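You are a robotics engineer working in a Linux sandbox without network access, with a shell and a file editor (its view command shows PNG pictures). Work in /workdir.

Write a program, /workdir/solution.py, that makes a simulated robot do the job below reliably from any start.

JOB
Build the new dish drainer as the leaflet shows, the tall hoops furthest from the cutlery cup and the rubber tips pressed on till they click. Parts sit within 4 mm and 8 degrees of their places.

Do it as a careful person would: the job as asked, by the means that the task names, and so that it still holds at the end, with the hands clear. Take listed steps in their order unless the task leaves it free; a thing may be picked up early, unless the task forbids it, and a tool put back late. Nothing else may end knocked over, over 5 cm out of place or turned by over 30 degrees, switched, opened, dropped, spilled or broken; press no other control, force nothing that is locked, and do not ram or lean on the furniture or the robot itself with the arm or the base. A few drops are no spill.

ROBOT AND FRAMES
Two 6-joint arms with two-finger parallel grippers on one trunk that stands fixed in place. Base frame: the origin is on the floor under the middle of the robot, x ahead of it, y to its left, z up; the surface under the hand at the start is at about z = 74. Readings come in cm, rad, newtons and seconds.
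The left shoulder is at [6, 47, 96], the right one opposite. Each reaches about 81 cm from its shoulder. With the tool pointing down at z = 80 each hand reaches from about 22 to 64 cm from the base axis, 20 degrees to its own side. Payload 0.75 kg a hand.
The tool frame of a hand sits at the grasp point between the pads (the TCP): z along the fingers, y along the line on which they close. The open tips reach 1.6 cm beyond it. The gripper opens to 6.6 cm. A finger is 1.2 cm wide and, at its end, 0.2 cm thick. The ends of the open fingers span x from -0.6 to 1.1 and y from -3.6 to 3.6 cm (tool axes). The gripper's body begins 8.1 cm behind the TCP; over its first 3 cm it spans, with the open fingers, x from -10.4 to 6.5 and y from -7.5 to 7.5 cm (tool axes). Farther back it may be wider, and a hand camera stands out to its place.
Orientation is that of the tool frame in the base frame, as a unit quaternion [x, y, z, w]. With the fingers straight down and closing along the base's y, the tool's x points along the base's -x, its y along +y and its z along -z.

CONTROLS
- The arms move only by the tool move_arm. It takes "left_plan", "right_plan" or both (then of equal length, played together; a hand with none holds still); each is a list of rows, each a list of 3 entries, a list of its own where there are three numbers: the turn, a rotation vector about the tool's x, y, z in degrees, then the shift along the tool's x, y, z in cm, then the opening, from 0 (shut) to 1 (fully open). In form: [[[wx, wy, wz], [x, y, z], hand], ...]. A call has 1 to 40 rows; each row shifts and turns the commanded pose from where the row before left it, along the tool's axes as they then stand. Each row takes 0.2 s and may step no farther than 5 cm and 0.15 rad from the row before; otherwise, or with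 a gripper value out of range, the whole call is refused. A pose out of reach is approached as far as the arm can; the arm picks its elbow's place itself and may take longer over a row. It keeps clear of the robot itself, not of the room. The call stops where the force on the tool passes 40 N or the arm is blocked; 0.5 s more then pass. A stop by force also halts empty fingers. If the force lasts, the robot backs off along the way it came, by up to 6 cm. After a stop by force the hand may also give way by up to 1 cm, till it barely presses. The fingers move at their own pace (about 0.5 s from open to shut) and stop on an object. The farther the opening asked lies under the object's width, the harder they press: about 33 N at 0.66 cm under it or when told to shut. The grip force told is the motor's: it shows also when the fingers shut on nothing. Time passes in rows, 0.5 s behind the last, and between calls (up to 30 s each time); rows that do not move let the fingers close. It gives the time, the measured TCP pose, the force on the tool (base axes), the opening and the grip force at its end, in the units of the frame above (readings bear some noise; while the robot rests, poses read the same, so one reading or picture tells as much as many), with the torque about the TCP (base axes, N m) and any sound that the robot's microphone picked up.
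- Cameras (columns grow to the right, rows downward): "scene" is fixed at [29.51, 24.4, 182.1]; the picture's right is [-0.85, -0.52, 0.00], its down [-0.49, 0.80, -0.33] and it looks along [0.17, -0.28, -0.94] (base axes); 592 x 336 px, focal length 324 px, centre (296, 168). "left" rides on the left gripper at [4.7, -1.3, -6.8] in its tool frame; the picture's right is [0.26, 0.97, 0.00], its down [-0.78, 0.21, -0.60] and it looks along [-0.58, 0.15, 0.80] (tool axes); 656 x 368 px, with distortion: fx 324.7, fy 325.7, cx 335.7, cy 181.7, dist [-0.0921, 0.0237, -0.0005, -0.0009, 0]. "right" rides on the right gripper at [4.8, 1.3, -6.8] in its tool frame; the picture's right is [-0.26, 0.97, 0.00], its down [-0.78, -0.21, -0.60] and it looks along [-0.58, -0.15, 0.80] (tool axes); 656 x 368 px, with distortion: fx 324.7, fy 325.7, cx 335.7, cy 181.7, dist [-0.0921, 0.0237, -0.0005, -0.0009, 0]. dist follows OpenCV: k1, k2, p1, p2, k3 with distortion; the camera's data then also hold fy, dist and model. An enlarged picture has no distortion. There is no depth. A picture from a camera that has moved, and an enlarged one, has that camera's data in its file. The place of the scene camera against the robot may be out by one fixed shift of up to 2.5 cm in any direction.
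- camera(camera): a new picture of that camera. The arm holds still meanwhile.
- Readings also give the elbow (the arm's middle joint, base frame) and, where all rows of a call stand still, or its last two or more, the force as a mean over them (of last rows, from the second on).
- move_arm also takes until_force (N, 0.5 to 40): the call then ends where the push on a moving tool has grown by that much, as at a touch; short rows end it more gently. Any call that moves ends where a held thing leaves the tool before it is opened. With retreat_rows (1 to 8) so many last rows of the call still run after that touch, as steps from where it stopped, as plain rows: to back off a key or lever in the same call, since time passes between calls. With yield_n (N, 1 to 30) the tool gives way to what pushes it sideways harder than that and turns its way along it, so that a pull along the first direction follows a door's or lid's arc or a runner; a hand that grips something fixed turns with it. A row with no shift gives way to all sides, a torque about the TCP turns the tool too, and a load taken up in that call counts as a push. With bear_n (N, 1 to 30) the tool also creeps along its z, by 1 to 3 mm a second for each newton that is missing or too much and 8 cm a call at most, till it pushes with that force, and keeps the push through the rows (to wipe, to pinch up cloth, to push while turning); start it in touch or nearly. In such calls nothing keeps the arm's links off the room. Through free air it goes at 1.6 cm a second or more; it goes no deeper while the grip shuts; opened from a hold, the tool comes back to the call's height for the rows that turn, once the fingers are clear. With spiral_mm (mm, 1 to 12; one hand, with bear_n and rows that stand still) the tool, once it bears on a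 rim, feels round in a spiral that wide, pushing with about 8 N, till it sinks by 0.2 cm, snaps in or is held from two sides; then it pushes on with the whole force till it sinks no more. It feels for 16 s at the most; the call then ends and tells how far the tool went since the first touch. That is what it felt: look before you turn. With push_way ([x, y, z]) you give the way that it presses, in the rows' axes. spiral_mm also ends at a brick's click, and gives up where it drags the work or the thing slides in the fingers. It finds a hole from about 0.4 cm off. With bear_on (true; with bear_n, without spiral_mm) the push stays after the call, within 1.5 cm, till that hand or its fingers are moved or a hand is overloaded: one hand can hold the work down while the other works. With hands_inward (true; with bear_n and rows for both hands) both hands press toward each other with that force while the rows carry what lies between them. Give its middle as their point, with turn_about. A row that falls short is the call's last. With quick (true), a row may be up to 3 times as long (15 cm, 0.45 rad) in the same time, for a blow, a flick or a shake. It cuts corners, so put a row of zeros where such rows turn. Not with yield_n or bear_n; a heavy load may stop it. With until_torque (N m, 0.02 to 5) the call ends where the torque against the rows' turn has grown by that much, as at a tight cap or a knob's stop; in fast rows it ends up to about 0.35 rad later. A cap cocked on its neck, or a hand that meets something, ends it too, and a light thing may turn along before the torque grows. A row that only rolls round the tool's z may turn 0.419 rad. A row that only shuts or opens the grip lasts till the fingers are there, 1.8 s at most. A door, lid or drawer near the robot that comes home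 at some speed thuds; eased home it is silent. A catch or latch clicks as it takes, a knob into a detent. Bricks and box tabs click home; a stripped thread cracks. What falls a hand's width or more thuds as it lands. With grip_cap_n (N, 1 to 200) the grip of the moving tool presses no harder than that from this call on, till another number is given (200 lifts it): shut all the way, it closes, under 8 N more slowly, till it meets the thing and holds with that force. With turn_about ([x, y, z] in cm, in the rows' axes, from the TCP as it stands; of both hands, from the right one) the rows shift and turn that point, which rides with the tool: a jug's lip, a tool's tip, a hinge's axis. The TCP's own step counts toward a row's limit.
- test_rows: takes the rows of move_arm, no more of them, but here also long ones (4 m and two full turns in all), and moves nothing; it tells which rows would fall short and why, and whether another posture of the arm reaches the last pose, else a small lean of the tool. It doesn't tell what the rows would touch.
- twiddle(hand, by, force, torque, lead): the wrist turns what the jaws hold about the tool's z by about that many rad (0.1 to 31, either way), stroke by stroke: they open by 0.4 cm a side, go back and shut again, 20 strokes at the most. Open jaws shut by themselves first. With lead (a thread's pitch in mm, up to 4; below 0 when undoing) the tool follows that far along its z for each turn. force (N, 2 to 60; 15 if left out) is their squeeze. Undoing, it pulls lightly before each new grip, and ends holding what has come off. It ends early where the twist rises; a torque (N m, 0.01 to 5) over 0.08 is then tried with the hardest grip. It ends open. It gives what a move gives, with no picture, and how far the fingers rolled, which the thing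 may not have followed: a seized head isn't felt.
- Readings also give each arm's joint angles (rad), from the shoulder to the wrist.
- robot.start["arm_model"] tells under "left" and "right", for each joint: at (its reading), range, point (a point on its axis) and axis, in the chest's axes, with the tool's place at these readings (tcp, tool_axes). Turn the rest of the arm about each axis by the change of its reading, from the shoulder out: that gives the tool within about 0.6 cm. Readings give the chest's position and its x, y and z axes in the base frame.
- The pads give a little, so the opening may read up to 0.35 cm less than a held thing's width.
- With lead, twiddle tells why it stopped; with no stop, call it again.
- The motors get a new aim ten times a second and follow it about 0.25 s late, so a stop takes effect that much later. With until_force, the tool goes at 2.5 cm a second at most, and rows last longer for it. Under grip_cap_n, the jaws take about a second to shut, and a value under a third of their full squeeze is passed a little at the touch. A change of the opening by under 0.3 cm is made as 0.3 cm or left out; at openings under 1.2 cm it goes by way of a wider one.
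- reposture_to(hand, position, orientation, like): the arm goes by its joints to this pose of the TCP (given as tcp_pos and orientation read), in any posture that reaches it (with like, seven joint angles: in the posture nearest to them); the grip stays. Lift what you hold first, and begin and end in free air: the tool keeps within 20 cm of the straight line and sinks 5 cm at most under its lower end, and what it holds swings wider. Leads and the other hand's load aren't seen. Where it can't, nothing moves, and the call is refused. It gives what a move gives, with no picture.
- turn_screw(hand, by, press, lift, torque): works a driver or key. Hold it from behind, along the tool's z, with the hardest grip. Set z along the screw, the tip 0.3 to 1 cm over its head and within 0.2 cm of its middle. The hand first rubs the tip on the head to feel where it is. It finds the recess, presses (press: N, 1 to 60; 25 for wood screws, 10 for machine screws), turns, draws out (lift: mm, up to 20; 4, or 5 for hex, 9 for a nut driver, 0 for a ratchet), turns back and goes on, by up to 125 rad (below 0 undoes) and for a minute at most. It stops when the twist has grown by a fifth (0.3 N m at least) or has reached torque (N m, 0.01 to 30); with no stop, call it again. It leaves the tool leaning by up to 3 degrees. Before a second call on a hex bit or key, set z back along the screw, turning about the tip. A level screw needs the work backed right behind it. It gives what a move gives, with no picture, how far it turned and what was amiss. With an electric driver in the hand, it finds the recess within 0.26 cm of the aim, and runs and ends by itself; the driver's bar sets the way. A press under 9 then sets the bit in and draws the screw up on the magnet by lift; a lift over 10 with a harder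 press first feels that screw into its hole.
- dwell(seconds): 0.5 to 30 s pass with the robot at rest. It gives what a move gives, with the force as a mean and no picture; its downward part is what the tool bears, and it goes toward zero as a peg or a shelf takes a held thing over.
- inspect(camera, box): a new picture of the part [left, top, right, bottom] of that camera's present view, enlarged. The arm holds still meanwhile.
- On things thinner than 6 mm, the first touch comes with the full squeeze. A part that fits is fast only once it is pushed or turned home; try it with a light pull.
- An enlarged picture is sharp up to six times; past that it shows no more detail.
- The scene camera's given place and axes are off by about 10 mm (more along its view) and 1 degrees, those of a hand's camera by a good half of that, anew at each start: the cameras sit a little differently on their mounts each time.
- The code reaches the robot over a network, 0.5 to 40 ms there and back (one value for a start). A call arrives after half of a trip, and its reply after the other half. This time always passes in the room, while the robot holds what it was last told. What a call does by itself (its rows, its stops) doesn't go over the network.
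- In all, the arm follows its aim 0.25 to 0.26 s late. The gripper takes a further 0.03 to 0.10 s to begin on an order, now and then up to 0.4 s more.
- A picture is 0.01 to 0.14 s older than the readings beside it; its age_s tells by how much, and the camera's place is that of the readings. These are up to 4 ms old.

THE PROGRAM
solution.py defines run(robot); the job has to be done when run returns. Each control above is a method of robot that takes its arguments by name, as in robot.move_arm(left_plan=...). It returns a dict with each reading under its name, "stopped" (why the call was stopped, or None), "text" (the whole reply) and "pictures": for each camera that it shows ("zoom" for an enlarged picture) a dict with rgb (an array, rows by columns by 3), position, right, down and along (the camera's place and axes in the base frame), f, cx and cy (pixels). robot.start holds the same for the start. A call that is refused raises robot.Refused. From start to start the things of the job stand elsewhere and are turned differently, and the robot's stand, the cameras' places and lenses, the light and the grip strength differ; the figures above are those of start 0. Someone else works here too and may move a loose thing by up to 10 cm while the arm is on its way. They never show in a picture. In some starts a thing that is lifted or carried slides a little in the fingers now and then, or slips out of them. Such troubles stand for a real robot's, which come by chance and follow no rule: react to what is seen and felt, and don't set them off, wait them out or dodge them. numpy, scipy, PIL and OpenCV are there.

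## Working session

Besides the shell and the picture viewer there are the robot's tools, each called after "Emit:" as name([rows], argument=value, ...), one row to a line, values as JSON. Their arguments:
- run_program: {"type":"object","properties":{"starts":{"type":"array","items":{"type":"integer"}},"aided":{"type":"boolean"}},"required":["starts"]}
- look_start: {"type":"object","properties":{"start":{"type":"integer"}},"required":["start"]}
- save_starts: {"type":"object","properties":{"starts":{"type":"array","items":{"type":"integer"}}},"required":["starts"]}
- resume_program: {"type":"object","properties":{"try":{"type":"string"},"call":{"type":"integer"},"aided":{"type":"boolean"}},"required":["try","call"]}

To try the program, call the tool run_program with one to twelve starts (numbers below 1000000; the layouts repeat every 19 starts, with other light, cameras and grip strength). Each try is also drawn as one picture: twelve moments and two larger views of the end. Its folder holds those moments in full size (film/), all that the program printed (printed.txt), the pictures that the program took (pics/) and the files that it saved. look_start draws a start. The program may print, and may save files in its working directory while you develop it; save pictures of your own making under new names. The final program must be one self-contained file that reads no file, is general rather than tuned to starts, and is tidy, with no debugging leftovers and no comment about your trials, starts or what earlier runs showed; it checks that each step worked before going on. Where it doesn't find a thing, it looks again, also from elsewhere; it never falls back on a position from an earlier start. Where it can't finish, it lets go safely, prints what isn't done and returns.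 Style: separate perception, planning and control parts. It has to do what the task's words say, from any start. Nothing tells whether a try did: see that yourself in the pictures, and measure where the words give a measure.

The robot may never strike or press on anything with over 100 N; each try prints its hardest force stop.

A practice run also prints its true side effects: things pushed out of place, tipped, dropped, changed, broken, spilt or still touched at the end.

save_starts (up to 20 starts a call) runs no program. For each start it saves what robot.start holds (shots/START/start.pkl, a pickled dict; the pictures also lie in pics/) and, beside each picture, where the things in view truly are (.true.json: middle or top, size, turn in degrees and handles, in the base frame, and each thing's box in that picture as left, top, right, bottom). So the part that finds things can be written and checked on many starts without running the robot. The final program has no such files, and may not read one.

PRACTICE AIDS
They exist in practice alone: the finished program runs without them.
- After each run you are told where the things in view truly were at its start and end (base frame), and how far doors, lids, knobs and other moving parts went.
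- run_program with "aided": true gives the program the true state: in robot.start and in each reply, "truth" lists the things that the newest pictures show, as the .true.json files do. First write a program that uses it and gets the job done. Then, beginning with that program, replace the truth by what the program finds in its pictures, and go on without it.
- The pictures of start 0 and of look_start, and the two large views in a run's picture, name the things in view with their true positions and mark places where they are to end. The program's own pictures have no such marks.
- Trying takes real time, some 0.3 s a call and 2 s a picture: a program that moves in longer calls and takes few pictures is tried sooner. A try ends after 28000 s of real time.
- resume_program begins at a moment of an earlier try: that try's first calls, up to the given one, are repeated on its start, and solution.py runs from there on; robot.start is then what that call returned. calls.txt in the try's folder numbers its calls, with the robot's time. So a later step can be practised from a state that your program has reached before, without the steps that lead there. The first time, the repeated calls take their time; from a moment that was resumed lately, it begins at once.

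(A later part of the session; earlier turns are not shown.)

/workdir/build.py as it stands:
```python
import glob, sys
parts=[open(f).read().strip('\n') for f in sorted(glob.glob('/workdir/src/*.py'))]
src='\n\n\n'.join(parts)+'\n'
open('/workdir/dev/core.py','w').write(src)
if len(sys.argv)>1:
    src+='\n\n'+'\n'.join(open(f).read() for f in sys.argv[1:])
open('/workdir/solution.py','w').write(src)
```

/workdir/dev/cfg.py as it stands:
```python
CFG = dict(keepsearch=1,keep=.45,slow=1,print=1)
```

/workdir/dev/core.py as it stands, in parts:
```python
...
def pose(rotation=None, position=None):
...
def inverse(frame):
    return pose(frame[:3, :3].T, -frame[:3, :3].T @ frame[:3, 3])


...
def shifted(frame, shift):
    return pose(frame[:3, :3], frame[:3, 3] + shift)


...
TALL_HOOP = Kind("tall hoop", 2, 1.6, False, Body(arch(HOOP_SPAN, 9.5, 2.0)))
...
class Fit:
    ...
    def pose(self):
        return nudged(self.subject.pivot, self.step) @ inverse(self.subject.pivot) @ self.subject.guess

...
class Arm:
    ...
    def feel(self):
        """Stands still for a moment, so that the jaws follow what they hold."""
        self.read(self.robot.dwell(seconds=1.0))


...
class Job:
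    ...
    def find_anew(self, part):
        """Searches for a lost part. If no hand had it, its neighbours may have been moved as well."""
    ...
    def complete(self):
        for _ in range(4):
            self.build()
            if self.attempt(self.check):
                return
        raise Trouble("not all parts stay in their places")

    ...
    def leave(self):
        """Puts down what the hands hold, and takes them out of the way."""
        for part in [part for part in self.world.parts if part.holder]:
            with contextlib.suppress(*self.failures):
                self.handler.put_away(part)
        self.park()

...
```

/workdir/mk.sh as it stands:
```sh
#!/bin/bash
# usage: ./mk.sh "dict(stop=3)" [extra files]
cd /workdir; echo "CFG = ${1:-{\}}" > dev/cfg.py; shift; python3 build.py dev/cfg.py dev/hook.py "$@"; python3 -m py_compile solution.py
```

```bash
cd /workdir && grep -n "PRINT\|find_anew\|recover\|> pick\|> insert" runs/064_start205/log.txt | sed -n 8,24p | cut -c1-170; sed -n 398,436p runs/064_start205/calls.txt | cut -c1-110; cat dev/s_drop2.py | head -40; grep -n "def feel" -A14 src/70_arm.py;  grep -n "def resync\|def _read\|def _note\|def __init__" -A12 src/70_arm.py | head -70
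```

```text
104: 293  630  > insert tall hoop[46.92 33.32 76.60 h-178 l0.4] seat tall hoop l(2.3,-0.0,9.9 p15 l0 c1.1)
111: 302  656  PRINT Looking again, as the tall hoop has slid in the fingers.
112: 302  656  > recover tall hoop[51.71 11.60 81.06 h179 l13.4] False
114: 304  660  > insert tall hoop[51.70 11.56 88.89 h178 l13.3] seat tall hoop l(2.6,0.0,10.4 p28 l0 c0.5)
131: 349  782  > pick tall hoop[61.87 42.49 74.38 h-178 l0.3] l(1.3,0.0,9.9 p14 l0 c0.0)
137: 360  795  > insert tall hoop[61.73 42.66 76.73 h-178 l0.4] seat tall hoop l(1.1,-0.0,9.8 p15 l0 c0.2)
153: 399  888  > pick tall hoop[62.25 33.88 74.38 h-178 l0.3] l(2.4,0.0,9.9 p14 l0 c0.0)
159: 410  900  > insert tall hoop[62.41 33.97 76.84 h-178 l0.7] seat tall hoop l(2.4,0.0,9.9 p15 l0 c1.6)
164: 412  907  PRINT Looking again, as the left arm was stopped: stopped in row 5 (left hand): the held thing left the tool; the commanded pose is now the measured one.
165: 412  907  > recover tall hoop[65.66 27.77 90.75 h-178 l14.3] False
166: 413  908   > find_anew tall hoop[65.90 27.70 90.87 h-178 l14.8]
172: 430  936  PRINT Looking again, as no way was found to bring the tall hoop to its place.
173: 430  936  > recover tall hoop[77.92 18.47 74.36 h-142 l83.9] False
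177: 434  950  PRINT Looking again, as no way was found to bring the tall hoop to its place.
178: 434  950  > recover tall hoop[78.04 18.58 74.52 h-142 l84.4] False
182: 438  968  PRINT Looking again, as no way was found to bring the tall hoop to its place.
183: 438  968  > recover tall hoop[78.03 18.61 74.57 h-142 l84.3] False
398 888.1 s move_arm
399 888.1 s inspect
400 890.5 s move_arm
401 891.3 s move_arm
402 891.3 s camera
403 892.7 s move_arm
404 893.4 s move_arm
405 894.1 s move_arm
406 894.8 s move_arm
407 897.0 s move_arm
408 897.7 s move_arm
409 898.6 s move_arm
410 900.3 s move_arm
411 904.7 s move_arm
412 906.8 s move_arm
413 908.4 s dwell
414 909.3 s move_arm
415 910.4 s move_arm
416 911.4 s reposture_to
417 915.7 s move_arm
418 915.7 s inspect
419 918.3 s move_arm
420 918.4 s camera
421 921.3 s move_arm
422 921.3 s camera
423 925.1 s move_arm
424 925.2 s camera
425 928.1 s move_arm
426 928.1 s camera
427 931.3 s move_arm
428 931.3 s camera
429 936.5 s move_arm
430 936.5 s camera
431 944.8 s move_arm
432 944.8 s inspect
433 949.8 s move_arm
434 949.8 s inspect
435 959.1 s move_arm
436 959.2 s inspect
# lets parts go on their way to a really half-built deck, to try the recovery
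_N = int(os.getcwd().split('start')[-1]); _R = np.random.default_rng(_N + CFG.get('seed', 0))
_L['todo'] = list(_R.choice(CFG['seats'], CFG['drops'], replace=False))
def _drop(s):
    _L['drop'] = None
    LOG('PRINT DROP at', s.tool[:3, 3].round(1))
    z = [0, 0, 0]; wide = min((s.gripped + 1.0) / 6.6, 1)
    s.robot.move_arm(**{s.hand + '_plan': [[z, z, wide]] * 4})
    s.robot.move_arm(**{s.hand + '_plan': [[z, z, 0.0]] * 2})
    s.read(s.robot.dwell(seconds=0.5)); s.way[:], s.aim, s.in_step = 0, s.q, False
    raise Trouble('injected drop')
_pl = Arm._play
def _pl2(s, rows):
    d = _L.get('drop')
    if d and d[0] is s and s.gripped:
        if d[1] < len(rows):
            if d[1]: _pl(s, rows[:d[1]])
            _drop(s)
        d[1] -= len(rows)
    _pl(s, rows)
Arm._play = _pl2
_lu = Handler._line_up
def _lu2(s, part, goal):
    if _L.get('drop'): _drop(part.holder)
    return _lu(s, part, goal)
Handler._line_up = _lu2
_in = Handler.insert
def _in2(s, part, seat, hold):
    if _L.get('seat') in _L['todo']:
        _L['todo'].remove(_L['seat']); _L['drop'] = [part.holder, int(_R.integers(*CFG['rows']))]
    return _in(s, part, seat, hold)
Handler.insert = _in2
146:    def feel(self):
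147-        """Stands still for a moment, so that the jaws follow what they hold."""
148-        self.read(self.robot.dwell(seconds=1.0))
149-
150-
151-def both_arms(robot):
152-    arms = {hand: Arm(robot, hand) for hand in HANDS}
153-    for hand, arm in arms.items():
154-        arm.partner = arms[OTHER[hand]]
155-    return arms
15:    def __init__(self, robot, hand):
16-        self.robot, self.hand, self.partner = robot, hand, None
17-        self.chain = Chain(hand, robot.start)
18-        self.camera = HandCamera(robot, hand, self.chain)
19-        self.read(robot.start)
20-        self.trim, self.way = np.zeros(6), np.zeros(6)
21-        self.aim, self.jaws, self.in_step = self.q, 1.0, False
22-        self.gripped, self.snaps, self.trail = 0.0, 0, collections.deque(maxlen=8)
23-
24-    def read(self, reply):
25-        """Takes the readings of both arms, since the idle one creeps."""
26-        self.reply = reply
27-        for arm in filter(None, (self, self.partner)):
```

```bash
cd /workdir && cat > dev/s_205.py <<'EOF'
def _script(job):
    w = job.world; a = w.arms['left']
    a.feel()
    for a in w.arms.values():
        a.way[:], a.aim, a.in_step = 0, a.q, False; a.trail.clear()
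    w.arms['left'].jaws = 0
    part = min((p for p in w.parts if p.kind is TALL_HOOP and not p.placed), key=lambda p: abs(p.pose[1, 3] - 34))
    part.pose = shifted(part.pose, np.array([4., -6, 15])); part.holder = w.arms['left']; part.relative = inverse(part.holder.tool) @ shifted(part.relative, 0 * Z)
    part.mishaps = 1
    job.find_anew(part)
    job.complete(); job.leave()
CFG['script'] = _script
EOF
./mk.sh "dict(keepsearch=1,keep=.45,slow=1,print=1,stop=7,state='/workdir/runs/064_start205/state/05_399.pkl')" dev/s_205.py
```

```text
(no output)
```

Emit:
resume_program(try="064_start205", call=413)

```text
start 205: the program ran to its end; ended at 1339 s after 213 calls; force stops 0; side effects: none; picture: runs/065_start205/film.png
truly, at the start (base frame, cm): drainer deck middle [56.6, 1.1, 75.5], turned -91.0 degrees; tall plate hoop middle [61.2, 42.0, 79.3], turned -88.0 degrees; tall plate hoop middle [46.2, 32.8, 79.3], turned -88.0 degrees; tall plate hoop middle [61.6, 33.4, 79.3], turned -88.0 degrees; tall plate hoop middle [45.8, 41.4, 79.3], turned -88.0 degrees; low saucer hoop middle [61.4, 37.7, 77.6], turned -88.0 degrees; low saucer hoop middle [46.3, 28.5, 77.6], turned -88.0 degrees; low saucer hoop middle [61.7, 29.1, 77.6], turned -88.0 degrees; low saucer hoop middle [46.0, 37.1, 77.6], turned -88.0 degrees; beech drainer handle middle [61.9, 24.8, 77.4], turned -88.0 degrees; beech drainer handle middle [46.5, 24.2, 77.4], turned -88.0 degrees; beech glass post middle [69.0, -25.2, 80.4], turned -96.0 degrees; beech glass post middle [68.4, -30.7, 80.4], turned -96.0 degrees; beech glass post middle [67.9, -36.2, 80.4], turned -96.0 degrees; black cutlery cup middle [56.6, -25.9, 78.4], turned -96.0 degrees; teal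 cutlery divider middle [60.8, -38.4, 79.3], turned -96.0 degrees
truly, at the end (base frame, cm): drainer deck middle [56.6, 1.1, 75.5], turned -91.0 degrees; tall plate hoop middle [52.8, 8.3, 80.3], turned -91.0 degrees; tall plate hoop middle [52.8, 11.1, 80.3], turned -91.0 degrees; tall plate hoop middle [52.7, 5.9, 80.3], turned -91.0 degrees; tall plate hoop middle [52.9, 13.5, 80.3], turned -91.0 degrees; low saucer hoop middle [60.9, 38.0, 77.6], turned -89.0 degrees; low saucer hoop middle [45.7, 28.8, 77.6], turned -88.0 degrees; low saucer hoop middle [52.7, 3.3, 78.6], turned -91.0 degrees; low saucer hoop middle [45.5, 37.4, 77.6], turned -89.0 degrees; beech drainer handle middle [56.3, -14.9, 78.4], turned 89.0 degrees; beech drainer handle middle [57.0, 17.0, 78.4], turned -91.0 degrees; beech glass post middle [69.0, -25.2, 80.4], turned -96.0 degrees; beech glass post middle [68.4, -30.7, 80.4], turned -96.0 degrees; beech glass post middle [67.9, -36.2, 80.4], turned -96.0 degrees; black cutlery cup middle [56.6, -25.9, 78.4], turned -96.0 degrees; teal cutlery divider middle [60.8, -38.4, 79.3], turned -96.0 degrees
Looking again, as the fingers did not get round the tall hoop.
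Looking again, as the fingers did not get round the tall hoop.
```

```bash
cd /workdir && grep -n "PRINT\|  *> " runs/065_start205/log.txt | cut -c1-190 | head -40
```

```text
1: 400  910  > find_anew tall hoop[66.25 27.88 89.38 h-178 l0.3]
4: 405  918   > survey 
8: 419  960  > take_out low hoop[62.37 29.57 74.38 h-177 l0.5]
9: 419  960   > pick low hoop[62.37 29.57 74.38 h-177 l0.5] l(0.1,0.0,5.8 p14 l0 c0.0)
16: 435 1003   > set_down low hoop[63.00 29.59 77.37 h2 l1.7] l(-0.1,0.0,5.7 p13 l0 c0.0)
25: 452 1045  > pick tall hoop[77.99 18.49 74.32 h-142 l84.3] l(2.3,0.5,10.0 p48 l45 c0.7)
30: 463 1059  PRINT Looking again, as the fingers did not get round the tall hoop.
31: 463 1059  > recover tall hoop[78.13 18.54 74.40 h-142 l84.1] False
35: 470 1075  > pick tall hoop[77.85 18.61 74.51 h-141 l84.1] l(2.3,0.5,10.0 p48 l45 c0.5)
40: 482 1088  PRINT Looking again, as the fingers did not get round the tall hoop.
41: 482 1088  > recover tall hoop[77.76 18.55 74.45 h-142 l84.0] False
45: 489 1099  > pick tall hoop[77.48 18.66 74.53 h-141 l84.1] l(2.3,0.5,10.0 p48 l45 c0.5)
51: 506 1127  > hand_over tall hoop[71.84 26.47 90.85 h-141 l81.8] r(-2.5,-0.2,9.8 p41 l29 c1.0)
58: 521 1160  > insert tall hoop[45.21 5.22 87.43 h54 l28.6] seat tall hoop r(-2.6,0.0,9.8 p41 l30 c1.9)
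74: 559 1238  > pick low hoop[46.18 33.40 74.39 h2 l1.3] l(2.6,0.1,6.2 p52 l29 c0.1)
80: 571 1262  > insert low hoop[45.63 33.89 76.59 h-178 l2.2] seat low hoop l(2.6,0.1,6.3 p52 l29 c2.0)
```

View /workdir/runs/065_start205/film.png

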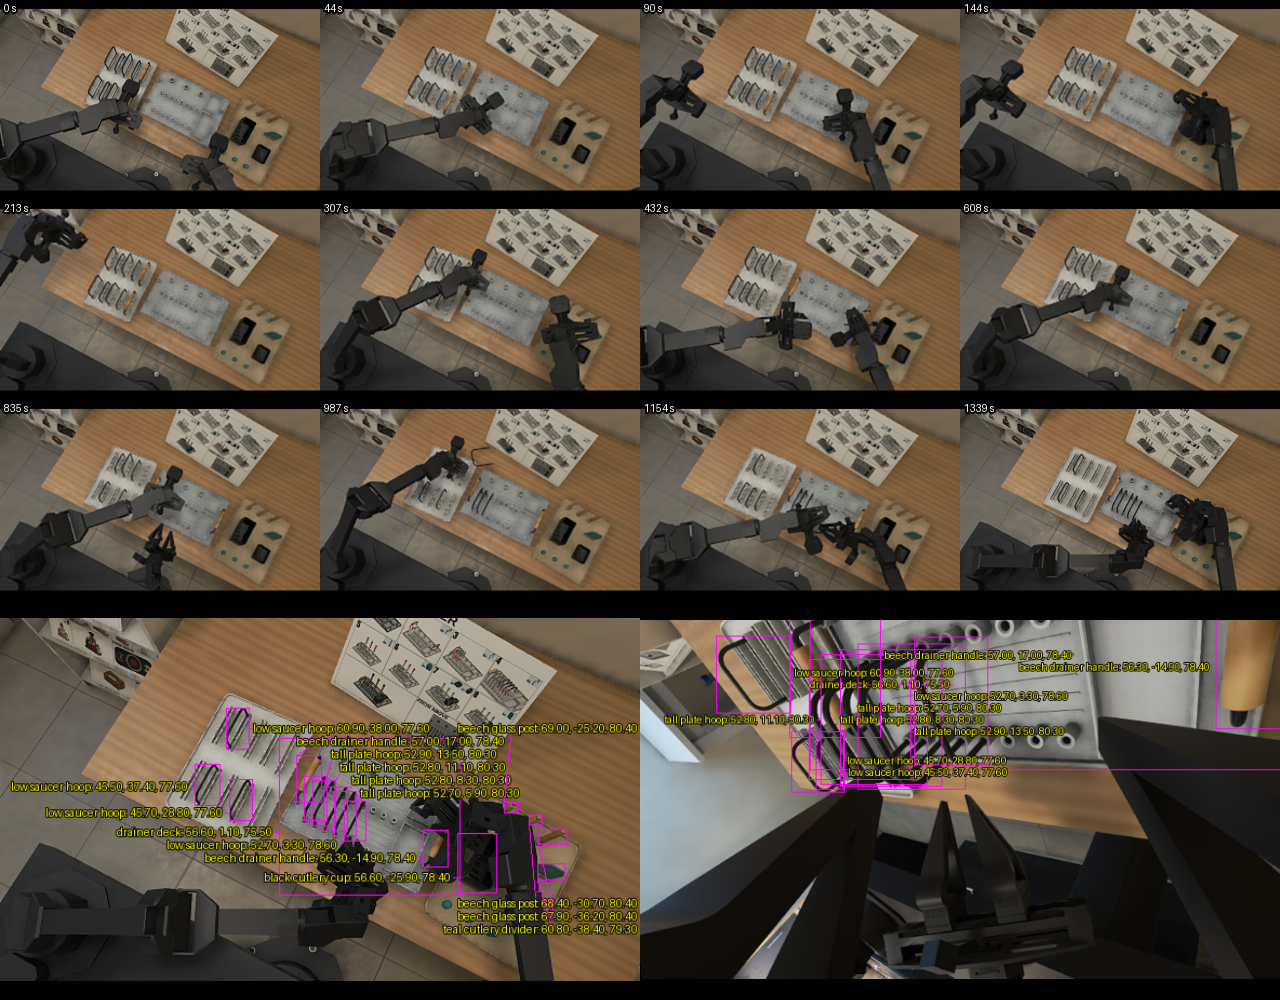

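```bash
cd /workdir && cp -r src src_bak_066 && ./mk.sh "dict(keepsearch=1,keep=.45,slow=1,print=1)"; df -h /workdir | tail -1
```

```text
/dev/vda        252G   42G   40G  52% /
```

Emit:
run_program(starts=[229,224,216,218,215,189,190,192])

```text
start 229: the program ran to its end; ended at 2986 s after 1382 calls; force stops 0; side effects: none; picture: runs/066_start229/film.png
truly, at the start (base frame, cm): drainer deck middle [56.7, 0.9, 75.5], turned -87.0 degrees; tall plate hoop middle [62.3, 42.8, 79.3], turned -95.0 degrees; tall plate hoop middle [46.2, 35.6, 79.3], turned -95.0 degrees; tall plate hoop middle [61.6, 34.3, 79.3], turned -95.0 degrees; tall plate hoop middle [47.0, 44.2, 79.3], turned -95.0 degrees; low saucer hoop middle [61.9, 38.6, 77.6], turned -95.0 degrees; low saucer hoop middle [45.8, 31.4, 77.6], turned -95.0 degrees; low saucer hoop middle [61.2, 30.0, 77.6], turned -95.0 degrees; low saucer hoop middle [46.6, 39.9, 77.6], turned -95.0 degrees; beech drainer handle middle [60.8, 25.7, 77.4], turned -95.0 degrees; beech drainer handle middle [45.5, 27.1, 77.4], turned -95.0 degrees; beech glass post middle [64.6, -24.5, 80.4], turned -90.0 degrees; beech glass post middle [64.6, -30.0, 80.4], turned -90.0 degrees; beech glass post middle [64.6, -35.5, 80.4], turned -90.0 degrees; black cutlery cup middle [52.3, -26.4, 78.4], turned -90.0 degrees; teal cutlery divider middle [57.7, -38.5, 79.3], turned -90.0 degrees
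truly, at the end (base frame, cm): drainer deck middle [53.9, -0.5, 75.5], turned -92.0 degrees; tall plate hoop middle [50.1, 4.1, 80.3], turned -92.0 degrees; tall plate hoop middle [50.3, 11.9, 80.3], turned 88.0 degrees; tall plate hoop middle [50.2, 6.7, 80.3], turned -92.0 degrees; tall plate hoop middle [50.2, 9.3, 80.3], turned -92.0 degrees; low saucer hoop middle [49.8, -6.0, 78.6], turned -92.0 degrees; low saucer hoop middle [50.0, 1.8, 78.6], turned 88.0 degrees; low saucer hoop middle [49.9, -3.4, 78.6], turned -92.0 degrees; low saucer hoop middle [49.9, -0.8, 78.6], turned 88.0 degrees; beech drainer handle middle [53.4, -16.5, 78.4], turned 88.0 degrees; beech drainer handle middle [54.5, 15.5, 78.4], turned 88.0 degrees; beech glass post middle [62.0, -4.7, 81.4], turned -46.0 degrees; beech glass post middle [62.5, 10.3, 81.4], turned -47.0 degrees; beech glass post middle [62.2, 2.8, 81.4], turned -29.0 degrees; black cutlery cup middle [49.1, -11.3, 79.4], turned -92.0 degrees; teal cutlery divider middle [49.0, -11.2, 80.7], turned -92.0 degrees
Looking again, as the low hoop has slid in the fingers.
The sponge dish does not sit right.
Looking again, as no way was found to bring the sponge dish to its place.
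Looking again, as no way was found to bring the sponge dish to its place.
Looking again, as no way was found to bring the sponge dish to its place.
Looking again, as no way was found to bring the sponge dish to its place.
Looking again, as no way was found to bring the sponge dish to its place.
Looking again, as no way was found to bring the sponge dish to its place.
Looking again, as no way was found to bring the sponge dish to its place.
Looking again, as no way was found to bring the sponge dish to its place.
Looking again, as no way was found to bring the sponge dish to its place.
Looking again, as no way was found to bring the sponge dish to its place.
Looking again, as no way was found to bring the sponge dish to its place.
Looking again, as no way was found to bring the sponge dish to its place.
Looking again, as no way was found to bring the sponge dish to its place.
Looking again, as no way was found to bring the sponge dish to its place.
Looking again, as no way was found to bring the sponge dish to its place.
Looking again, as no way was found to bring the sponge dish to its place.
Looking again, as no way was found to bring the sponge dish to its place.
Looking again, as no way was found to bring the sponge dish to its place.
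Looking again, as no way was found to bring the sponge dish to its place.
Looking again, as no way was found to bring the sponge dish to its place.
Gave up: the sponge dish would not go in. Not put in: sponge dish (1)

start 224: the program ran to its end; ended at 2531 s after 1265 calls; force stops 0; side effects: none; picture: runs/066_start224/film.png
truly, at the start (base frame, cm): drainer deck middle [56.6, 1.2, 75.5], turned -91.0 degrees; tall plate hoop middle [61.2, 42.0, 79.3], turned -88.0 degrees; tall plate hoop middle [46.2, 32.8, 79.3], turned -88.0 degrees; tall plate hoop middle [61.6, 33.4, 79.3], turned -88.0 degrees; tall plate hoop middle [45.8, 41.4, 79.3], turned -88.0 degrees; low saucer hoop middle [61.4, 37.7, 77.6], turned -88.0 degrees; low saucer hoop middle [46.3, 28.5, 77.6], turned -88.0 degrees; low saucer hoop middle [61.7, 29.1, 77.6], turned -88.0 degrees; low saucer hoop middle [46.0, 37.1, 77.6], turned -88.0 degrees; beech drainer handle middle [61.9, 24.8, 77.4], turned -88.0 degrees; beech drainer handle middle [46.5, 24.2, 77.4], turned -88.0 degrees; beech glass post middle [69.0, -25.2, 80.4], turned -96.0 degrees; beech glass post middle [68.5, -30.7, 80.4], turned -96.0 degrees; beech glass post middle [67.9, -36.1, 80.4], turned -96.0 degrees; black cutlery cup middle [56.6, -25.9, 78.4], turned -96.0 degrees; teal cutlery divider middle [60.8, -38.4, 79.3], turned -96.0 degrees
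truly, at the end (base frame, cm): drainer deck middle [54.0, 0.5, 75.5], turned -94.0 degrees; tall plate hoop middle [50.5, 7.9, 80.3], turned -94.0 degrees; tall plate hoop middle [50.7, 10.5, 80.3], turned -94.0 degrees; tall plate hoop middle [50.4, 5.8, 80.3], turned -94.0 degrees; tall plate hoop middle [50.9, 13.0, 80.3], turned -94.0 degrees; low saucer hoop middle [49.8, -2.2, 78.6], turned -94.0 degrees; low saucer hoop middle [49.9, 0.4, 78.6], turned -94.0 degrees; low saucer hoop middle [49.5, -4.8, 78.6], turned -94.0 degrees; low saucer hoop middle [50.2, 2.8, 78.6], turned 86.0 degrees; beech drainer handle middle [52.8, -15.4, 78.4], turned 86.0 degrees; beech drainer handle middle [55.2, 16.5, 78.4], turned -95.0 degrees; beech glass post middle [61.9, -4.1, 81.4], turned -95.0 degrees; beech glass post middle [63.0, 10.9, 81.4], turned -18.0 degrees; beech glass post middle [62.5, 3.5, 81.4], turned -20.0 degrees; black cutlery cup middle [48.7, -10.0, 79.4], turned -94.0 degrees; teal cutlery divider middle [48.8, -10.0, 80.7], turned -94.0 degrees
The drainer is built.

start 216: the program ran to its end; ended at 2584 s after 1330 calls; force stops 0; side effects: none; picture: runs/066_start216/film.png
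truly, at the start (base frame, cm): drainer deck middle [52.5, 5.1, 75.5], turned -91.0 degrees; tall plate hoop middle [55.8, 50.2, 79.3], turned -88.0 degrees; tall plate hoop middle [40.8, 41.0, 79.3], turned -88.0 degrees; tall plate hoop middle [56.2, 41.6, 79.3], turned -88.0 degrees; tall plate hoop middle [40.5, 49.6, 79.3], turned -88.0 degrees; low saucer hoop middle [56.0, 45.9, 77.6], turned -88.0 degrees; low saucer hoop middle [41.0, 36.7, 77.6], turned -88.0 degrees; low saucer hoop middle [56.4, 37.3, 77.6], turned -88.0 degrees; low saucer hoop middle [40.6, 45.3, 77.6], turned -88.0 degrees; beech drainer handle middle [56.5, 33.0, 77.4], turned -88.0 degrees; beech drainer handle middle [41.1, 32.4, 77.4], turned -88.0 degrees; beech glass post middle [62.7, -19.0, 80.4], turned -92.0 degrees; beech glass post middle [62.5, -24.5, 80.4], turned -92.0 degrees; beech glass post middle [62.4, -29.9, 80.4], turned -92.0 degrees; black cutlery cup middle [50.3, -20.6, 78.4], turned -92.0 degrees; teal cutlery divider middle [55.5, -32.8, 79.3], turned -92.0 degrees
truly, at the end (base frame, cm): drainer deck middle [50.1, 4.3, 75.5], turned -95.0 degrees; tall plate hoop middle [46.9, 12.1, 80.3], turned 85.0 degrees; tall plate hoop middle [47.1, 14.2, 80.3], turned 85.0 degrees; tall plate hoop middle [46.6, 9.3, 80.3], turned 85.0 degrees; tall plate hoop middle [47.3, 17.1, 80.3], turned -95.0 degrees; low saucer hoop middle [45.9, 1.5, 78.6], turned 85.0 degrees; low saucer hoop middle [46.2, 4.1, 78.6], turned 85.0 degrees; low saucer hoop middle [45.7, -1.1, 78.6], turned -95.0 degrees; low saucer hoop middle [46.4, 6.7, 78.6], turned 85.0 degrees; beech drainer handle middle [48.7, -11.6, 78.4], turned 85.0 degrees; beech drainer handle middle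 [51.6, 20.2, 78.4], turned -95.0 degrees; beech glass post middle [59.3, 14.4, 81.4], turned 26.0 degrees; beech glass post middle [58.0, -0.4, 81.4], turned -20.0 degrees; beech glass post middle [58.7, 7.0, 81.4], turned -110.0 degrees; black cutlery cup middle [44.7, -6.4, 79.4], turned 85.0 degrees; teal cutlery divider middle [44.7, -6.4, 80.7], turned 85.0 degrees
The cup does not sit right.
The drainer is built.

start 218: the program ran to its end; ended at 2787 s after 1307 calls; force stops 0; side effects: none; picture: runs/066_start218/film.png
truly, at the start (base frame, cm): drainer deck middle [53.5, -14.5, 75.5], turned -87.0 degrees; tall plate hoop middle [59.5, 28.4, 79.3], turned -91.0 degrees; tall plate hoop middle [43.9, 20.2, 79.3], turned -91.0 degrees; tall plate hoop middle [59.3, 19.8, 79.3], turned -91.0 degrees; tall plate hoop middle [44.1, 28.8, 79.3], turned -91.0 degrees; low saucer hoop middle [59.4, 24.1, 77.6], turned -91.0 degrees; low saucer hoop middle [43.8, 15.9, 77.6], turned -91.0 degrees; low saucer hoop middle [59.2, 15.5, 77.6], turned -91.0 degrees; low saucer hoop middle [44.0, 24.5, 77.6], turned -91.0 degrees; beech drainer handle middle [59.1, 11.2, 77.4], turned -91.0 degrees; beech drainer handle middle [43.7, 11.6, 77.4], turned -91.0 degrees; beech glass post middle [62.1, -38.8, 80.4], turned -90.0 degrees; beech glass post middle [62.1, -44.3, 80.4], turned -90.0 degrees; beech glass post middle [62.1, -49.8, 80.4], turned -90.0 degrees; black cutlery cup middle [49.8, -40.8, 78.4], turned -90.0 degrees; teal cutlery divider middle [55.3, -52.8, 79.3], turned -90.0 degrees
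truly, at the end (base frame, cm): drainer deck middle [53.5, -14.5, 75.5], turned -87.0 degrees; tall plate hoop middle [49.2, -10.1, 80.3], turned 93.0 degrees; tall plate hoop middle [48.7, -2.3, 80.3], turned 93.0 degrees; tall plate hoop middle [49.0, -7.2, 80.3], turned 93.0 degrees; tall plate hoop middle [48.9, -4.6, 80.3], turned -87.0 degrees; low saucer hoop middle [49.9, -20.5, 78.6], turned 93.0 degrees; low saucer hoop middle [49.3, -12.7, 78.6], turned 93.0 degrees; low saucer hoop middle [49.6, -17.9, 78.6], turned 93.0 degrees; low saucer hoop middle [49.5, -15.3, 78.6], turned 93.0 degrees; beech drainer handle middle [54.4, -30.5, 78.4], turned 94.0 degrees; beech drainer handle middle [52.5, 1.4, 78.4], turned -86.0 degrees; beech glass post middle [61.9, -18.0, 81.4], turned -71.0 degrees; beech glass post middle [61.5, -10.5, 81.4], turned -59.0 degrees; black cutlery cup middle [49.7, -25.7, 79.4], turned 93.0 degrees; teal cutlery divider middle [49.7, -25.7, 80.7], turned -87.0 degrees; black sponge dish middle [60.9, -25.1, 76.7], turned 94.0 degrees
The drainer is built.

start 215: the program ran to its end; ended at 2706 s after 1321 calls; force stops 0; side effects: none; picture: runs/066_start215/film.png
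truly, at the start (base frame, cm): drainer deck middle [53.8, 0.2, 75.5], turned -87.0 degrees; tall plate hoop middle [56.3, 43.1, 79.3], turned -84.0 degrees; tall plate hoop middle [41.9, 32.9, 79.3], turned -84.0 degrees; tall plate hoop middle [57.2, 34.5, 79.3], turned -84.0 degrees; tall plate hoop middle [41.0, 41.5, 79.3], turned -84.0 degrees; low saucer hoop middle [56.7, 38.8, 77.6], turned -84.0 degrees; low saucer hoop middle [42.3, 28.6, 77.6], turned -84.0 degrees; low saucer hoop middle [57.6, 30.3, 77.6], turned -84.0 degrees; low saucer hoop middle [41.4, 37.2, 77.6], turned -84.0 degrees; beech drainer handle middle [58.1, 26.0, 77.4], turned -84.0 degrees; beech drainer handle middle [42.8, 24.4, 77.4], turned -84.0 degrees; beech glass post middle [62.1, -23.8, 80.4], turned -90.0 degrees; beech glass post middle [62.1, -29.3, 80.4], turned -90.0 degrees; beech glass post middle [62.1, -34.8, 80.4], turned -90.0 degrees; black cutlery cup middle [49.8, -25.8, 78.4], turned -90.0 degrees; teal cutlery divider middle [55.3, -37.8, 79.3], turned -90.0 degrees
truly, at the end (base frame, cm): drainer deck middle [52.1, -0.8, 75.5], turned -90.0 degrees; tall plate hoop middle [48.2, 6.3, 80.3], turned -90.0 degrees; tall plate hoop middle [48.2, 9.1, 80.3], turned 90.0 degrees; tall plate hoop middle [48.2, 3.9, 80.3], turned -90.0 degrees; tall plate hoop middle [48.2, 11.5, 80.3], turned -90.0 degrees; low saucer hoop middle [48.1, -3.9, 78.6], turned -90.0 degrees; low saucer hoop middle [48.1, -1.3, 78.6], turned 90.0 degrees; low saucer hoop middle [48.1, -6.5, 78.6], turned 90.0 degrees; low saucer hoop middle [48.1, 1.3, 78.6], turned -90.0 degrees; beech drainer handle middle [52.0, -16.8, 78.4], turned 90.0 degrees; beech drainer handle middle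 [52.2, 15.2, 78.4], turned 90.0 degrees; beech glass post middle [60.4, 10.1, 81.4], turned 41.0 degrees; beech glass post middle [60.3, -4.9, 81.4], turned -148.0 degrees; beech glass post middle [60.3, 2.7, 81.4], turned -133.0 degrees; black cutlery cup middle [47.6, -11.7, 79.4], turned 90.0 degrees; teal cutlery divider middle [47.5, -11.7, 80.7], turned -91.0 degrees
Looking again, as the sponge dish did not go in.
The drainer is built.

start 189: the program ran to its end; ended at 2144 s after 1137 calls; force stops 0; side effects: none; picture: runs/066_start189/film.png
truly, at the start (base frame, cm): drainer deck middle [42.6, 0.7, 75.5], turned -84.0 degrees; tall plate hoop middle [49.0, 41.8, 79.3], turned -91.0 degrees; tall plate hoop middle [33.5, 33.6, 79.3], turned -91.0 degrees; tall plate hoop middle [48.8, 33.2, 79.3], turned -91.0 degrees; tall plate hoop middle [33.6, 42.2, 79.3], turned -91.0 degrees; low saucer hoop middle [48.9, 37.5, 77.6], turned -91.0 degrees; low saucer hoop middle [33.4, 29.3, 77.6], turned -91.0 degrees; low saucer hoop middle [48.8, 28.9, 77.6], turned -91.0 degrees; low saucer hoop middle [33.5, 37.9, 77.6], turned -91.0 degrees; beech drainer handle middle [48.7, 24.6, 77.4], turned -91.0 degrees; beech drainer handle middle [33.3, 25.0, 77.4], turned -91.0 degrees; beech glass post middle [52.1, -23.8, 80.4], turned -90.0 degrees; beech glass post middle [52.1, -29.3, 80.4], turned -90.0 degrees; beech glass post middle [52.1, -34.8, 80.4], turned -90.0 degrees; black cutlery cup middle [39.8, -25.8, 78.4], turned -90.0 degrees; teal cutlery divider middle [45.3, -37.8, 79.3], turned -90.0 degrees
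truly, at the end (base frame, cm): drainer deck middle [42.6, 0.8, 75.5], turned -84.0 degrees; tall plate hoop middle [38.1, 5.0, 80.3], turned -84.0 degrees; tall plate hoop middle [37.3, 12.5, 80.3], turned -84.0 degrees; tall plate hoop middle [37.9, 7.3, 80.3], turned -84.0 degrees; tall plate hoop middle [37.6, 9.9, 80.3], turned -84.0 degrees; low saucer hoop middle [39.2, -5.3, 78.6], turned 96.0 degrees; low saucer hoop middle [38.4, 2.4, 78.6], turned 97.0 degrees; low saucer hoop middle [39.0, -2.8, 78.6], turned -84.0 degrees; low saucer hoop middle [38.6, -0.2, 78.6], turned 96.0 degrees; beech drainer handle middle [44.4, -15.2, 78.4], turned 96.0 degrees; beech drainer handle middle [40.9, 16.5, 78.4], turned 96.0 degrees; beech glass post middle [50.4, 5.2, 81.4], turned 38.0 degrees; beech glass post middle [49.5, 12.6, 81.4], turned 49.0 degrees; beech glass post middle [51.2, -2.3, 81.4], turned -177.0 degrees; black cutlery cup middle [39.3, -10.6, 79.4], turned -84.0 degrees; teal cutlery divider middle [39.3, -10.6, 80.7], turned 96.0 degrees
Looking again, as the divider did not go in.
The drainer is built.

start 190: the program ran to its end; ended at 2243 s after 1126 calls; force stops 0; side effects: none; picture: runs/066_start190/film.png
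truly, at the start (base frame, cm): drainer deck middle [48.1, -9.8, 75.5], turned -87.0 degrees; tall plate hoop middle [53.4, 32.8, 79.3], turned -93.0 degrees; tall plate hoop middle [37.7, 24.9, 79.3], turned -93.0 degrees; tall plate hoop middle [53.1, 24.2, 79.3], turned -93.0 degrees; tall plate hoop middle [38.1, 33.5, 79.3], turned -93.0 degrees; low saucer hoop middle [53.3, 28.5, 77.6], turned -93.0 degrees; low saucer hoop middle [37.5, 20.6, 77.6], turned -93.0 degrees; low saucer hoop middle [52.9, 19.9, 77.6], turned -93.0 degrees; low saucer hoop middle [37.9, 29.2, 77.6], turned -93.0 degrees; beech drainer handle middle [52.7, 15.6, 77.4], turned -93.0 degrees; beech drainer handle middle [37.3, 16.3, 77.4], turned -93.0 degrees; beech glass post middle [57.1, -33.8, 80.4], turned -90.0 degrees; beech glass post middle [57.1, -39.3, 80.4], turned -90.0 degrees; beech glass post middle [57.1, -44.8, 80.4], turned -90.0 degrees; black cutlery cup middle [44.8, -35.8, 78.4], turned -90.0 degrees; teal cutlery divider middle [50.3, -47.8, 79.3], turned -90.0 degrees
truly, at the end (base frame, cm): drainer deck middle [48.1, -9.8, 75.5], turned -87.0 degrees; tall plate hoop middle [43.9, -5.4, 80.3], turned -87.0 degrees; tall plate hoop middle [43.4, 2.4, 80.3], turned 93.0 degrees; tall plate hoop middle [43.7, -3.0, 80.3], turned -87.0 degrees; tall plate hoop middle [43.6, -0.4, 80.3], turned 93.0 degrees; low saucer hoop middle [44.5, -15.8, 78.6], turned 93.0 degrees; low saucer hoop middle [44.0, -8.0, 78.6], turned 93.0 degrees; low saucer hoop middle [44.3, -13.2, 78.6], turned 93.0 degrees; low saucer hoop middle [44.2, -10.6, 78.6], turned 93.0 degrees; beech drainer handle middle [49.1, -25.8, 78.4], turned 93.0 degrees; beech drainer handle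 middle [47.2, 6.2, 78.4], turned 93.0 degrees; beech glass post middle [56.1, -5.8, 81.4], turned -82.0 degrees; beech glass post middle [55.7, 1.6, 81.4], turned 22.0 degrees; beech glass post middle [56.6, -13.3, 81.4], turned -78.0 degrees; black cutlery cup middle [44.4, -21.0, 79.4], turned -87.0 degrees; teal cutlery divider middle [44.3, -21.0, 80.7], turned -86.0 degrees
The drainer is built.

start 192: the program ran to its end; ended at 2166 s after 1086 calls; force stops 0; side effects: none; picture: runs/066_start192/film.png
truly, at the start (base frame, cm): drainer deck middle [42.9, 6.1, 75.5], turned -86.0 degrees; tall plate hoop middle [48.7, 47.1, 79.3], turned -94.0 degrees; tall plate hoop middle [32.7, 39.6, 79.3], turned -94.0 degrees; tall plate hoop middle [48.0, 38.5, 79.3], turned -94.0 degrees; tall plate hoop middle [33.3, 48.2, 79.3], turned -94.0 degrees; low saucer hoop middle [48.4, 42.8, 77.6], turned -94.0 degrees; low saucer hoop middle [32.4, 35.3, 77.6], turned -94.0 degrees; low saucer hoop middle [47.7, 34.2, 77.6], turned -94.0 degrees; low saucer hoop middle [33.0, 43.9, 77.6], turned -94.0 degrees; beech drainer handle middle [47.4, 29.9, 77.4], turned -94.0 degrees; beech drainer handle middle [32.1, 31.1, 77.4], turned -94.0 degrees; beech glass post middle [50.3, -18.8, 80.4], turned -91.0 degrees; beech glass post middle [50.2, -24.3, 80.4], turned -91.0 degrees; beech glass post middle [50.1, -29.8, 80.4], turned -91.0 degrees; black cutlery cup middle [37.9, -20.7, 78.4], turned -91.0 degrees; teal cutlery divider middle [43.3, -32.7, 79.3], turned -91.0 degrees
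truly, at the end (base frame, cm): drainer deck middle [43.0, 6.1, 75.5], turned -86.0 degrees; tall plate hoop middle [38.7, 10.6, 80.3], turned -86.0 degrees; tall plate hoop middle [38.2, 18.1, 80.3], turned 94.0 degrees; tall plate hoop middle [38.5, 13.2, 80.3], turned 94.0 degrees; tall plate hoop middle [38.3, 15.8, 80.3], turned -86.0 degrees; low saucer hoop middle [39.3, 0.2, 78.6], turned -86.0 degrees; low saucer hoop middle [38.9, 8.0, 78.6], turned -86.0 degrees; low saucer hoop middle [39.2, 2.8, 78.6], turned -86.0 degrees; low saucer hoop middle [39.0, 5.4, 78.6], turned 94.0 degrees; beech drainer handle middle [44.0, -10.0, 78.4], turned 94.0 degrees; beech drainer handle middle [42.0, 22.0, 78.4], turned 94.0 degrees; beech glass post middle [51.4, 2.7, 81.4], turned -58.0 degrees; beech glass post middle [50.5, 17.7, 81.4], turned -65.0 degrees; beech glass post middle [50.9, 10.2, 81.4], turned -175.0 degrees; black cutlery cup middle [39.2, -5.1, 79.4], turned -87.0 degrees; teal cutlery divider middle [39.2, -5.1, 80.7], turned -87.0 degrees
The drainer is built.
```

```bash
cd /workdir; grep -n "sponge dish\|cup\|divider\|check\|draw" runs/066_start229/log.txt | grep -v "no way" | cut -c1-200 | head -60; ls runs/066_start229/dbg | tail -30 | tr '\n' ' '
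```

```text
13: 109  252   find cup 1 of 1 [52.34 -26.70 74.31 h179 l0.4] 
14: 109  252   find sponge dish 1 of 1 [48.68 -38.64 74.28 h-0 l0.6] 
15: 109  252   find divider 1 of 1 [57.72 -38.68 74.37 h-91 l0.3] 
439:1034 2159  ==== seat 16 sponge dish real 1230
440:1034 2159  = choose seat sponge dish -> sponge dish[48.68 -38.64 74.28 h-0 l0.6] noplan 
441:1034 2159  > draw_deck r(0.0,0.0,1.4 p0 l0 c0.3) 3.49
452:1060 2207  = choose seat sponge dish -> sponge dish[48.68 -38.64 74.28 h-0 l0.6] plan 2.7 r(3.3,0.2,2.5 p14 l0 c0.0) insert r(3.3,0.2,2.5 p14 l0 c1.5) 
453:1060 2207  > pick sponge dish[48.68 -38.64 74.28 h-0 l0.6] r(3.3,0.2,2.5 p14 l0 c0.0)
454:1065 2219   = glance sponge dish[48.55 -38.68 74.29 h179 l0.6] -> True fit q1.00 n56 v1 d0.077 step [-0.2 -0.   0.7] [ 0.02 -0.14 -0.01] 093_glance
458:1073 2228  = choose seat sponge dish -> sponge dish[48.71 -38.69 76.86 h179 l0.9] plan 2.7 r(3.4,0.1,2.5 p15 l0 c0.0) insert r(3.4,0.1,2.5 p15 l0 c1.5) 
459:1073 2228  > insert sponge dish[48.71 -38.69 76.86 h179 l0.9] seat sponge dish r(3.4,0.1,2.5 p15 l0 c1.5)
463:1081 2257   = in_hand sponge dish[60.35 -11.99 80.62 h177 l1.3] ->  
466:1092 2272    = _line_up sponge dish[60.79 -12.22 77.13 h178 l7.2] -> 0.02 
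474:1099 2282   = _tip_in sponge dish[60.46 -11.87 75.48 h178 l0.1] -> True 
476:1108 2308   = at_rest sponge dish[60.32 -11.93 75.42 h178 l0.6] ->  
477:1108 2308  SEATED sponge dish [-0.22  0.03  0.03] lean 0.6 turn 0.1
478:1108 2308  ==== seat 17 cup real 1314
479:1108 2308  = choose seat cup -> cup[52.34 -26.70 74.31 h179 l0.4] plan 0.0 r(0.0,0.0,7.0 p0 l0 c0.0) insert r(0.0,0.0,7.0 p0 l0 c0.1) 
480:1108 2308  > pick cup[52.34 -26.70 74.31 h179 l0.4] r(0.0,0.0,7.0 p0 l0 c0.0)
481:1112 2318   = glance cup[52.11 -26.81 74.30 h179 l0.6] -> True fit q0.99 n79 v1 d0.130 step [-0.6 -0.7  0.6] [-0.13  0.03  0.01] 097_glance
485:1118 2326  = choose seat cup -> cup[51.93 -26.92 76.58 h179 l1.2] plan 0.1 r(0.1,0.0,6.9 p0 l0 c0.0) insert r(0.1,0.0,6.9 p0 l0 c0.1) 
486:1118 2326  > insert cup[51.93 -26.92 76.58 h179 l1.2] seat cup r(0.1,0.0,6.9 p0 l0 c0.1)
492:1133 2371   = in_hand cup[49.16 -11.66 81.17 h178 l0.6] ->  
495:1144 2386    = _line_up cup[48.75 -11.77 77.21 h178 l5.0] -> 0.06 
503:1151 2395   = _tip_in cup[49.19 -11.52 75.55 h178 l0.4] -> True 
505:1159 2418   = at_rest cup[49.12 -11.49 75.48 h178 l0.2] ->  
506:1159 2418  SEATED cup [-0.    0.    0.09] lean 0.2 turn -0.4
507:1159 2418  ==== seat 18 divider real 1371
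508:1159 2418  = choose seat divider -> divider[57.72 -38.68 74.37 h-91 l0.3] plan 0.0 r(-0.1,0.0,8.7 p14 l0 c0.0) insert r(-0.1,0.0,8.7 p14 l0 c0.0) 
509:1159 2418  > pick divider[57.72 -38.68 74.37 h-91 l0.3] r(-0.1,0.0,8.7 p14 l0 c0.0)
510:1163 2426   = glance divider[57.72 -38.68 74.37 h-91 l0.3] -> False fit q0.64 n46 v1 d0.193 step [0.1 0.1 0.1] [0.03 0.19 0.  ] 102_glance
512:1170 2439   = at_rest divider[57.55 -38.83 74.40 h-91 l0.6] ->  
516:1179 2458  = choose seat divider -> divider[57.48 -38.78 76.83 h-91 l0.6] plan 0.0 r(-0.0,-0.1,8.7 p14 l0 c0.0) insert r(-0.0,-0.1,8.7 p14 l0 c0.0) 
517:1179 2458  > insert divider[57.48 -38.78 76.83 h-91 l0.6] seat divider r(-0.0,-0.1,8.7 p14 l0 c0.0)
520:1185 2474   = at_rest cup[49.08 -11.49 75.53 h178 l0.1] ->  
521:1185 2474   SEATED cup [-0.04  0.01  0.14] lean 0.1 turn -0.0
523:1191 2495   = in_hand divider[49.28 -11.58 89.25 h-92 l0.9] ->  
525:1213 2524    = _line_up divider[49.11 -11.54 83.99 h-92 l0.2] -> 0.06 
528:1228 2560   = _lower divider[49.19 -11.43 75.99 h-92 l0.4] -> True 
529:1228 2560   LOWERED divider True 0.13 0.03
531:1240 2581   = at_rest divider[49.09 -11.43 75.77 h-93 l0.3] ->  
532:1240 2581  SEATED divider [-0.08 -0.   -0.18] lean 0.3 turn -0.6
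533:1240 2581  > check 
537:1264 2648   = at_rest divider[49.07 -11.44 75.70 h-92 l0.2] ->  
554:1264 2648   SEATED sponge dish [-0.16 -0.08 -0.18] lean 2.9 turn 0.4
555:1264 2648   PRINT The sponge dish does not sit right.
556:1264 2648   SEATED cup [-0.02 -0.04  0.04] lean 0.6 turn -0.8
557:1264 2648   SEATED divider [-0.13 -0.03 -0.15] lean 0.7 turn 0.7
558:1264 2648  ==== seat 16 sponge dish real 1496
559:1264 2648  = choose seat sponge dish -> sponge dish[60.29 -11.92 75.21 h178 l2.9] noplan 
561:1264 2648  > recover sponge dish[60.29 -11.92 75.21 h178 l2.9] False
563:1268 2654   = at_rest sponge dish[60.47 -11.90 75.20 h178 l1.3] ->  
564:1268 2654  = choose seat sponge dish -> sponge dish[60.47 -11.90 75.20 h178 l1.3] noplan 
566:1268 2654  > recover sponge dish[60.47 -11.90 75.20 h178 l1.3] False
568:1277 2674   = at_rest sponge dish[60.42 -11.93 75.25 h180 l2.2] ->  
569:1277 2674  = choose seat sponge dish -> sponge dish[60.42 -11.93 75.25 h180 l2.2] noplan 
571:1277 2674  > recover sponge dish[60.42 -11.93 75.25 h180 l2.2] False
573:1283 2687   = at_rest sponge dish[60.37 -11.92 75.36 h178 l0.5] ->  
574:1283 2687  = choose seat sponge dish -> sponge dish[60.37 -11.92 75.36 h178 l0.5] noplan 
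576:1283 2687  > recover sponge dish[60.37 -11.92 75.36 h178 l0.5] False
099_measure.jpg 100_measure.jpg 101_measure.jpg 102_glance.jpg 103_measure.jpg 104_measure.jpg 105_measure.jpg 106_measure.jpg 107_measure.jpg 108_measure.jpg 109_measure.jpg 110_measure.jpg 111_measure.jpg 112_measure.jpg 113_measure.jpg 114_measure.jpg 115_measure.jpg 116_measure.jpg 117_measure.jpg 118_measure.jpg 119_measure.jpg 120_measure.jpg 121_measure.jpg 122_measure.jpg 123_measure.jpg 124_measure.jpg 125_measure.jpg 126_measure.jpg 127_measure.jpg 128_measure.jpg 
```

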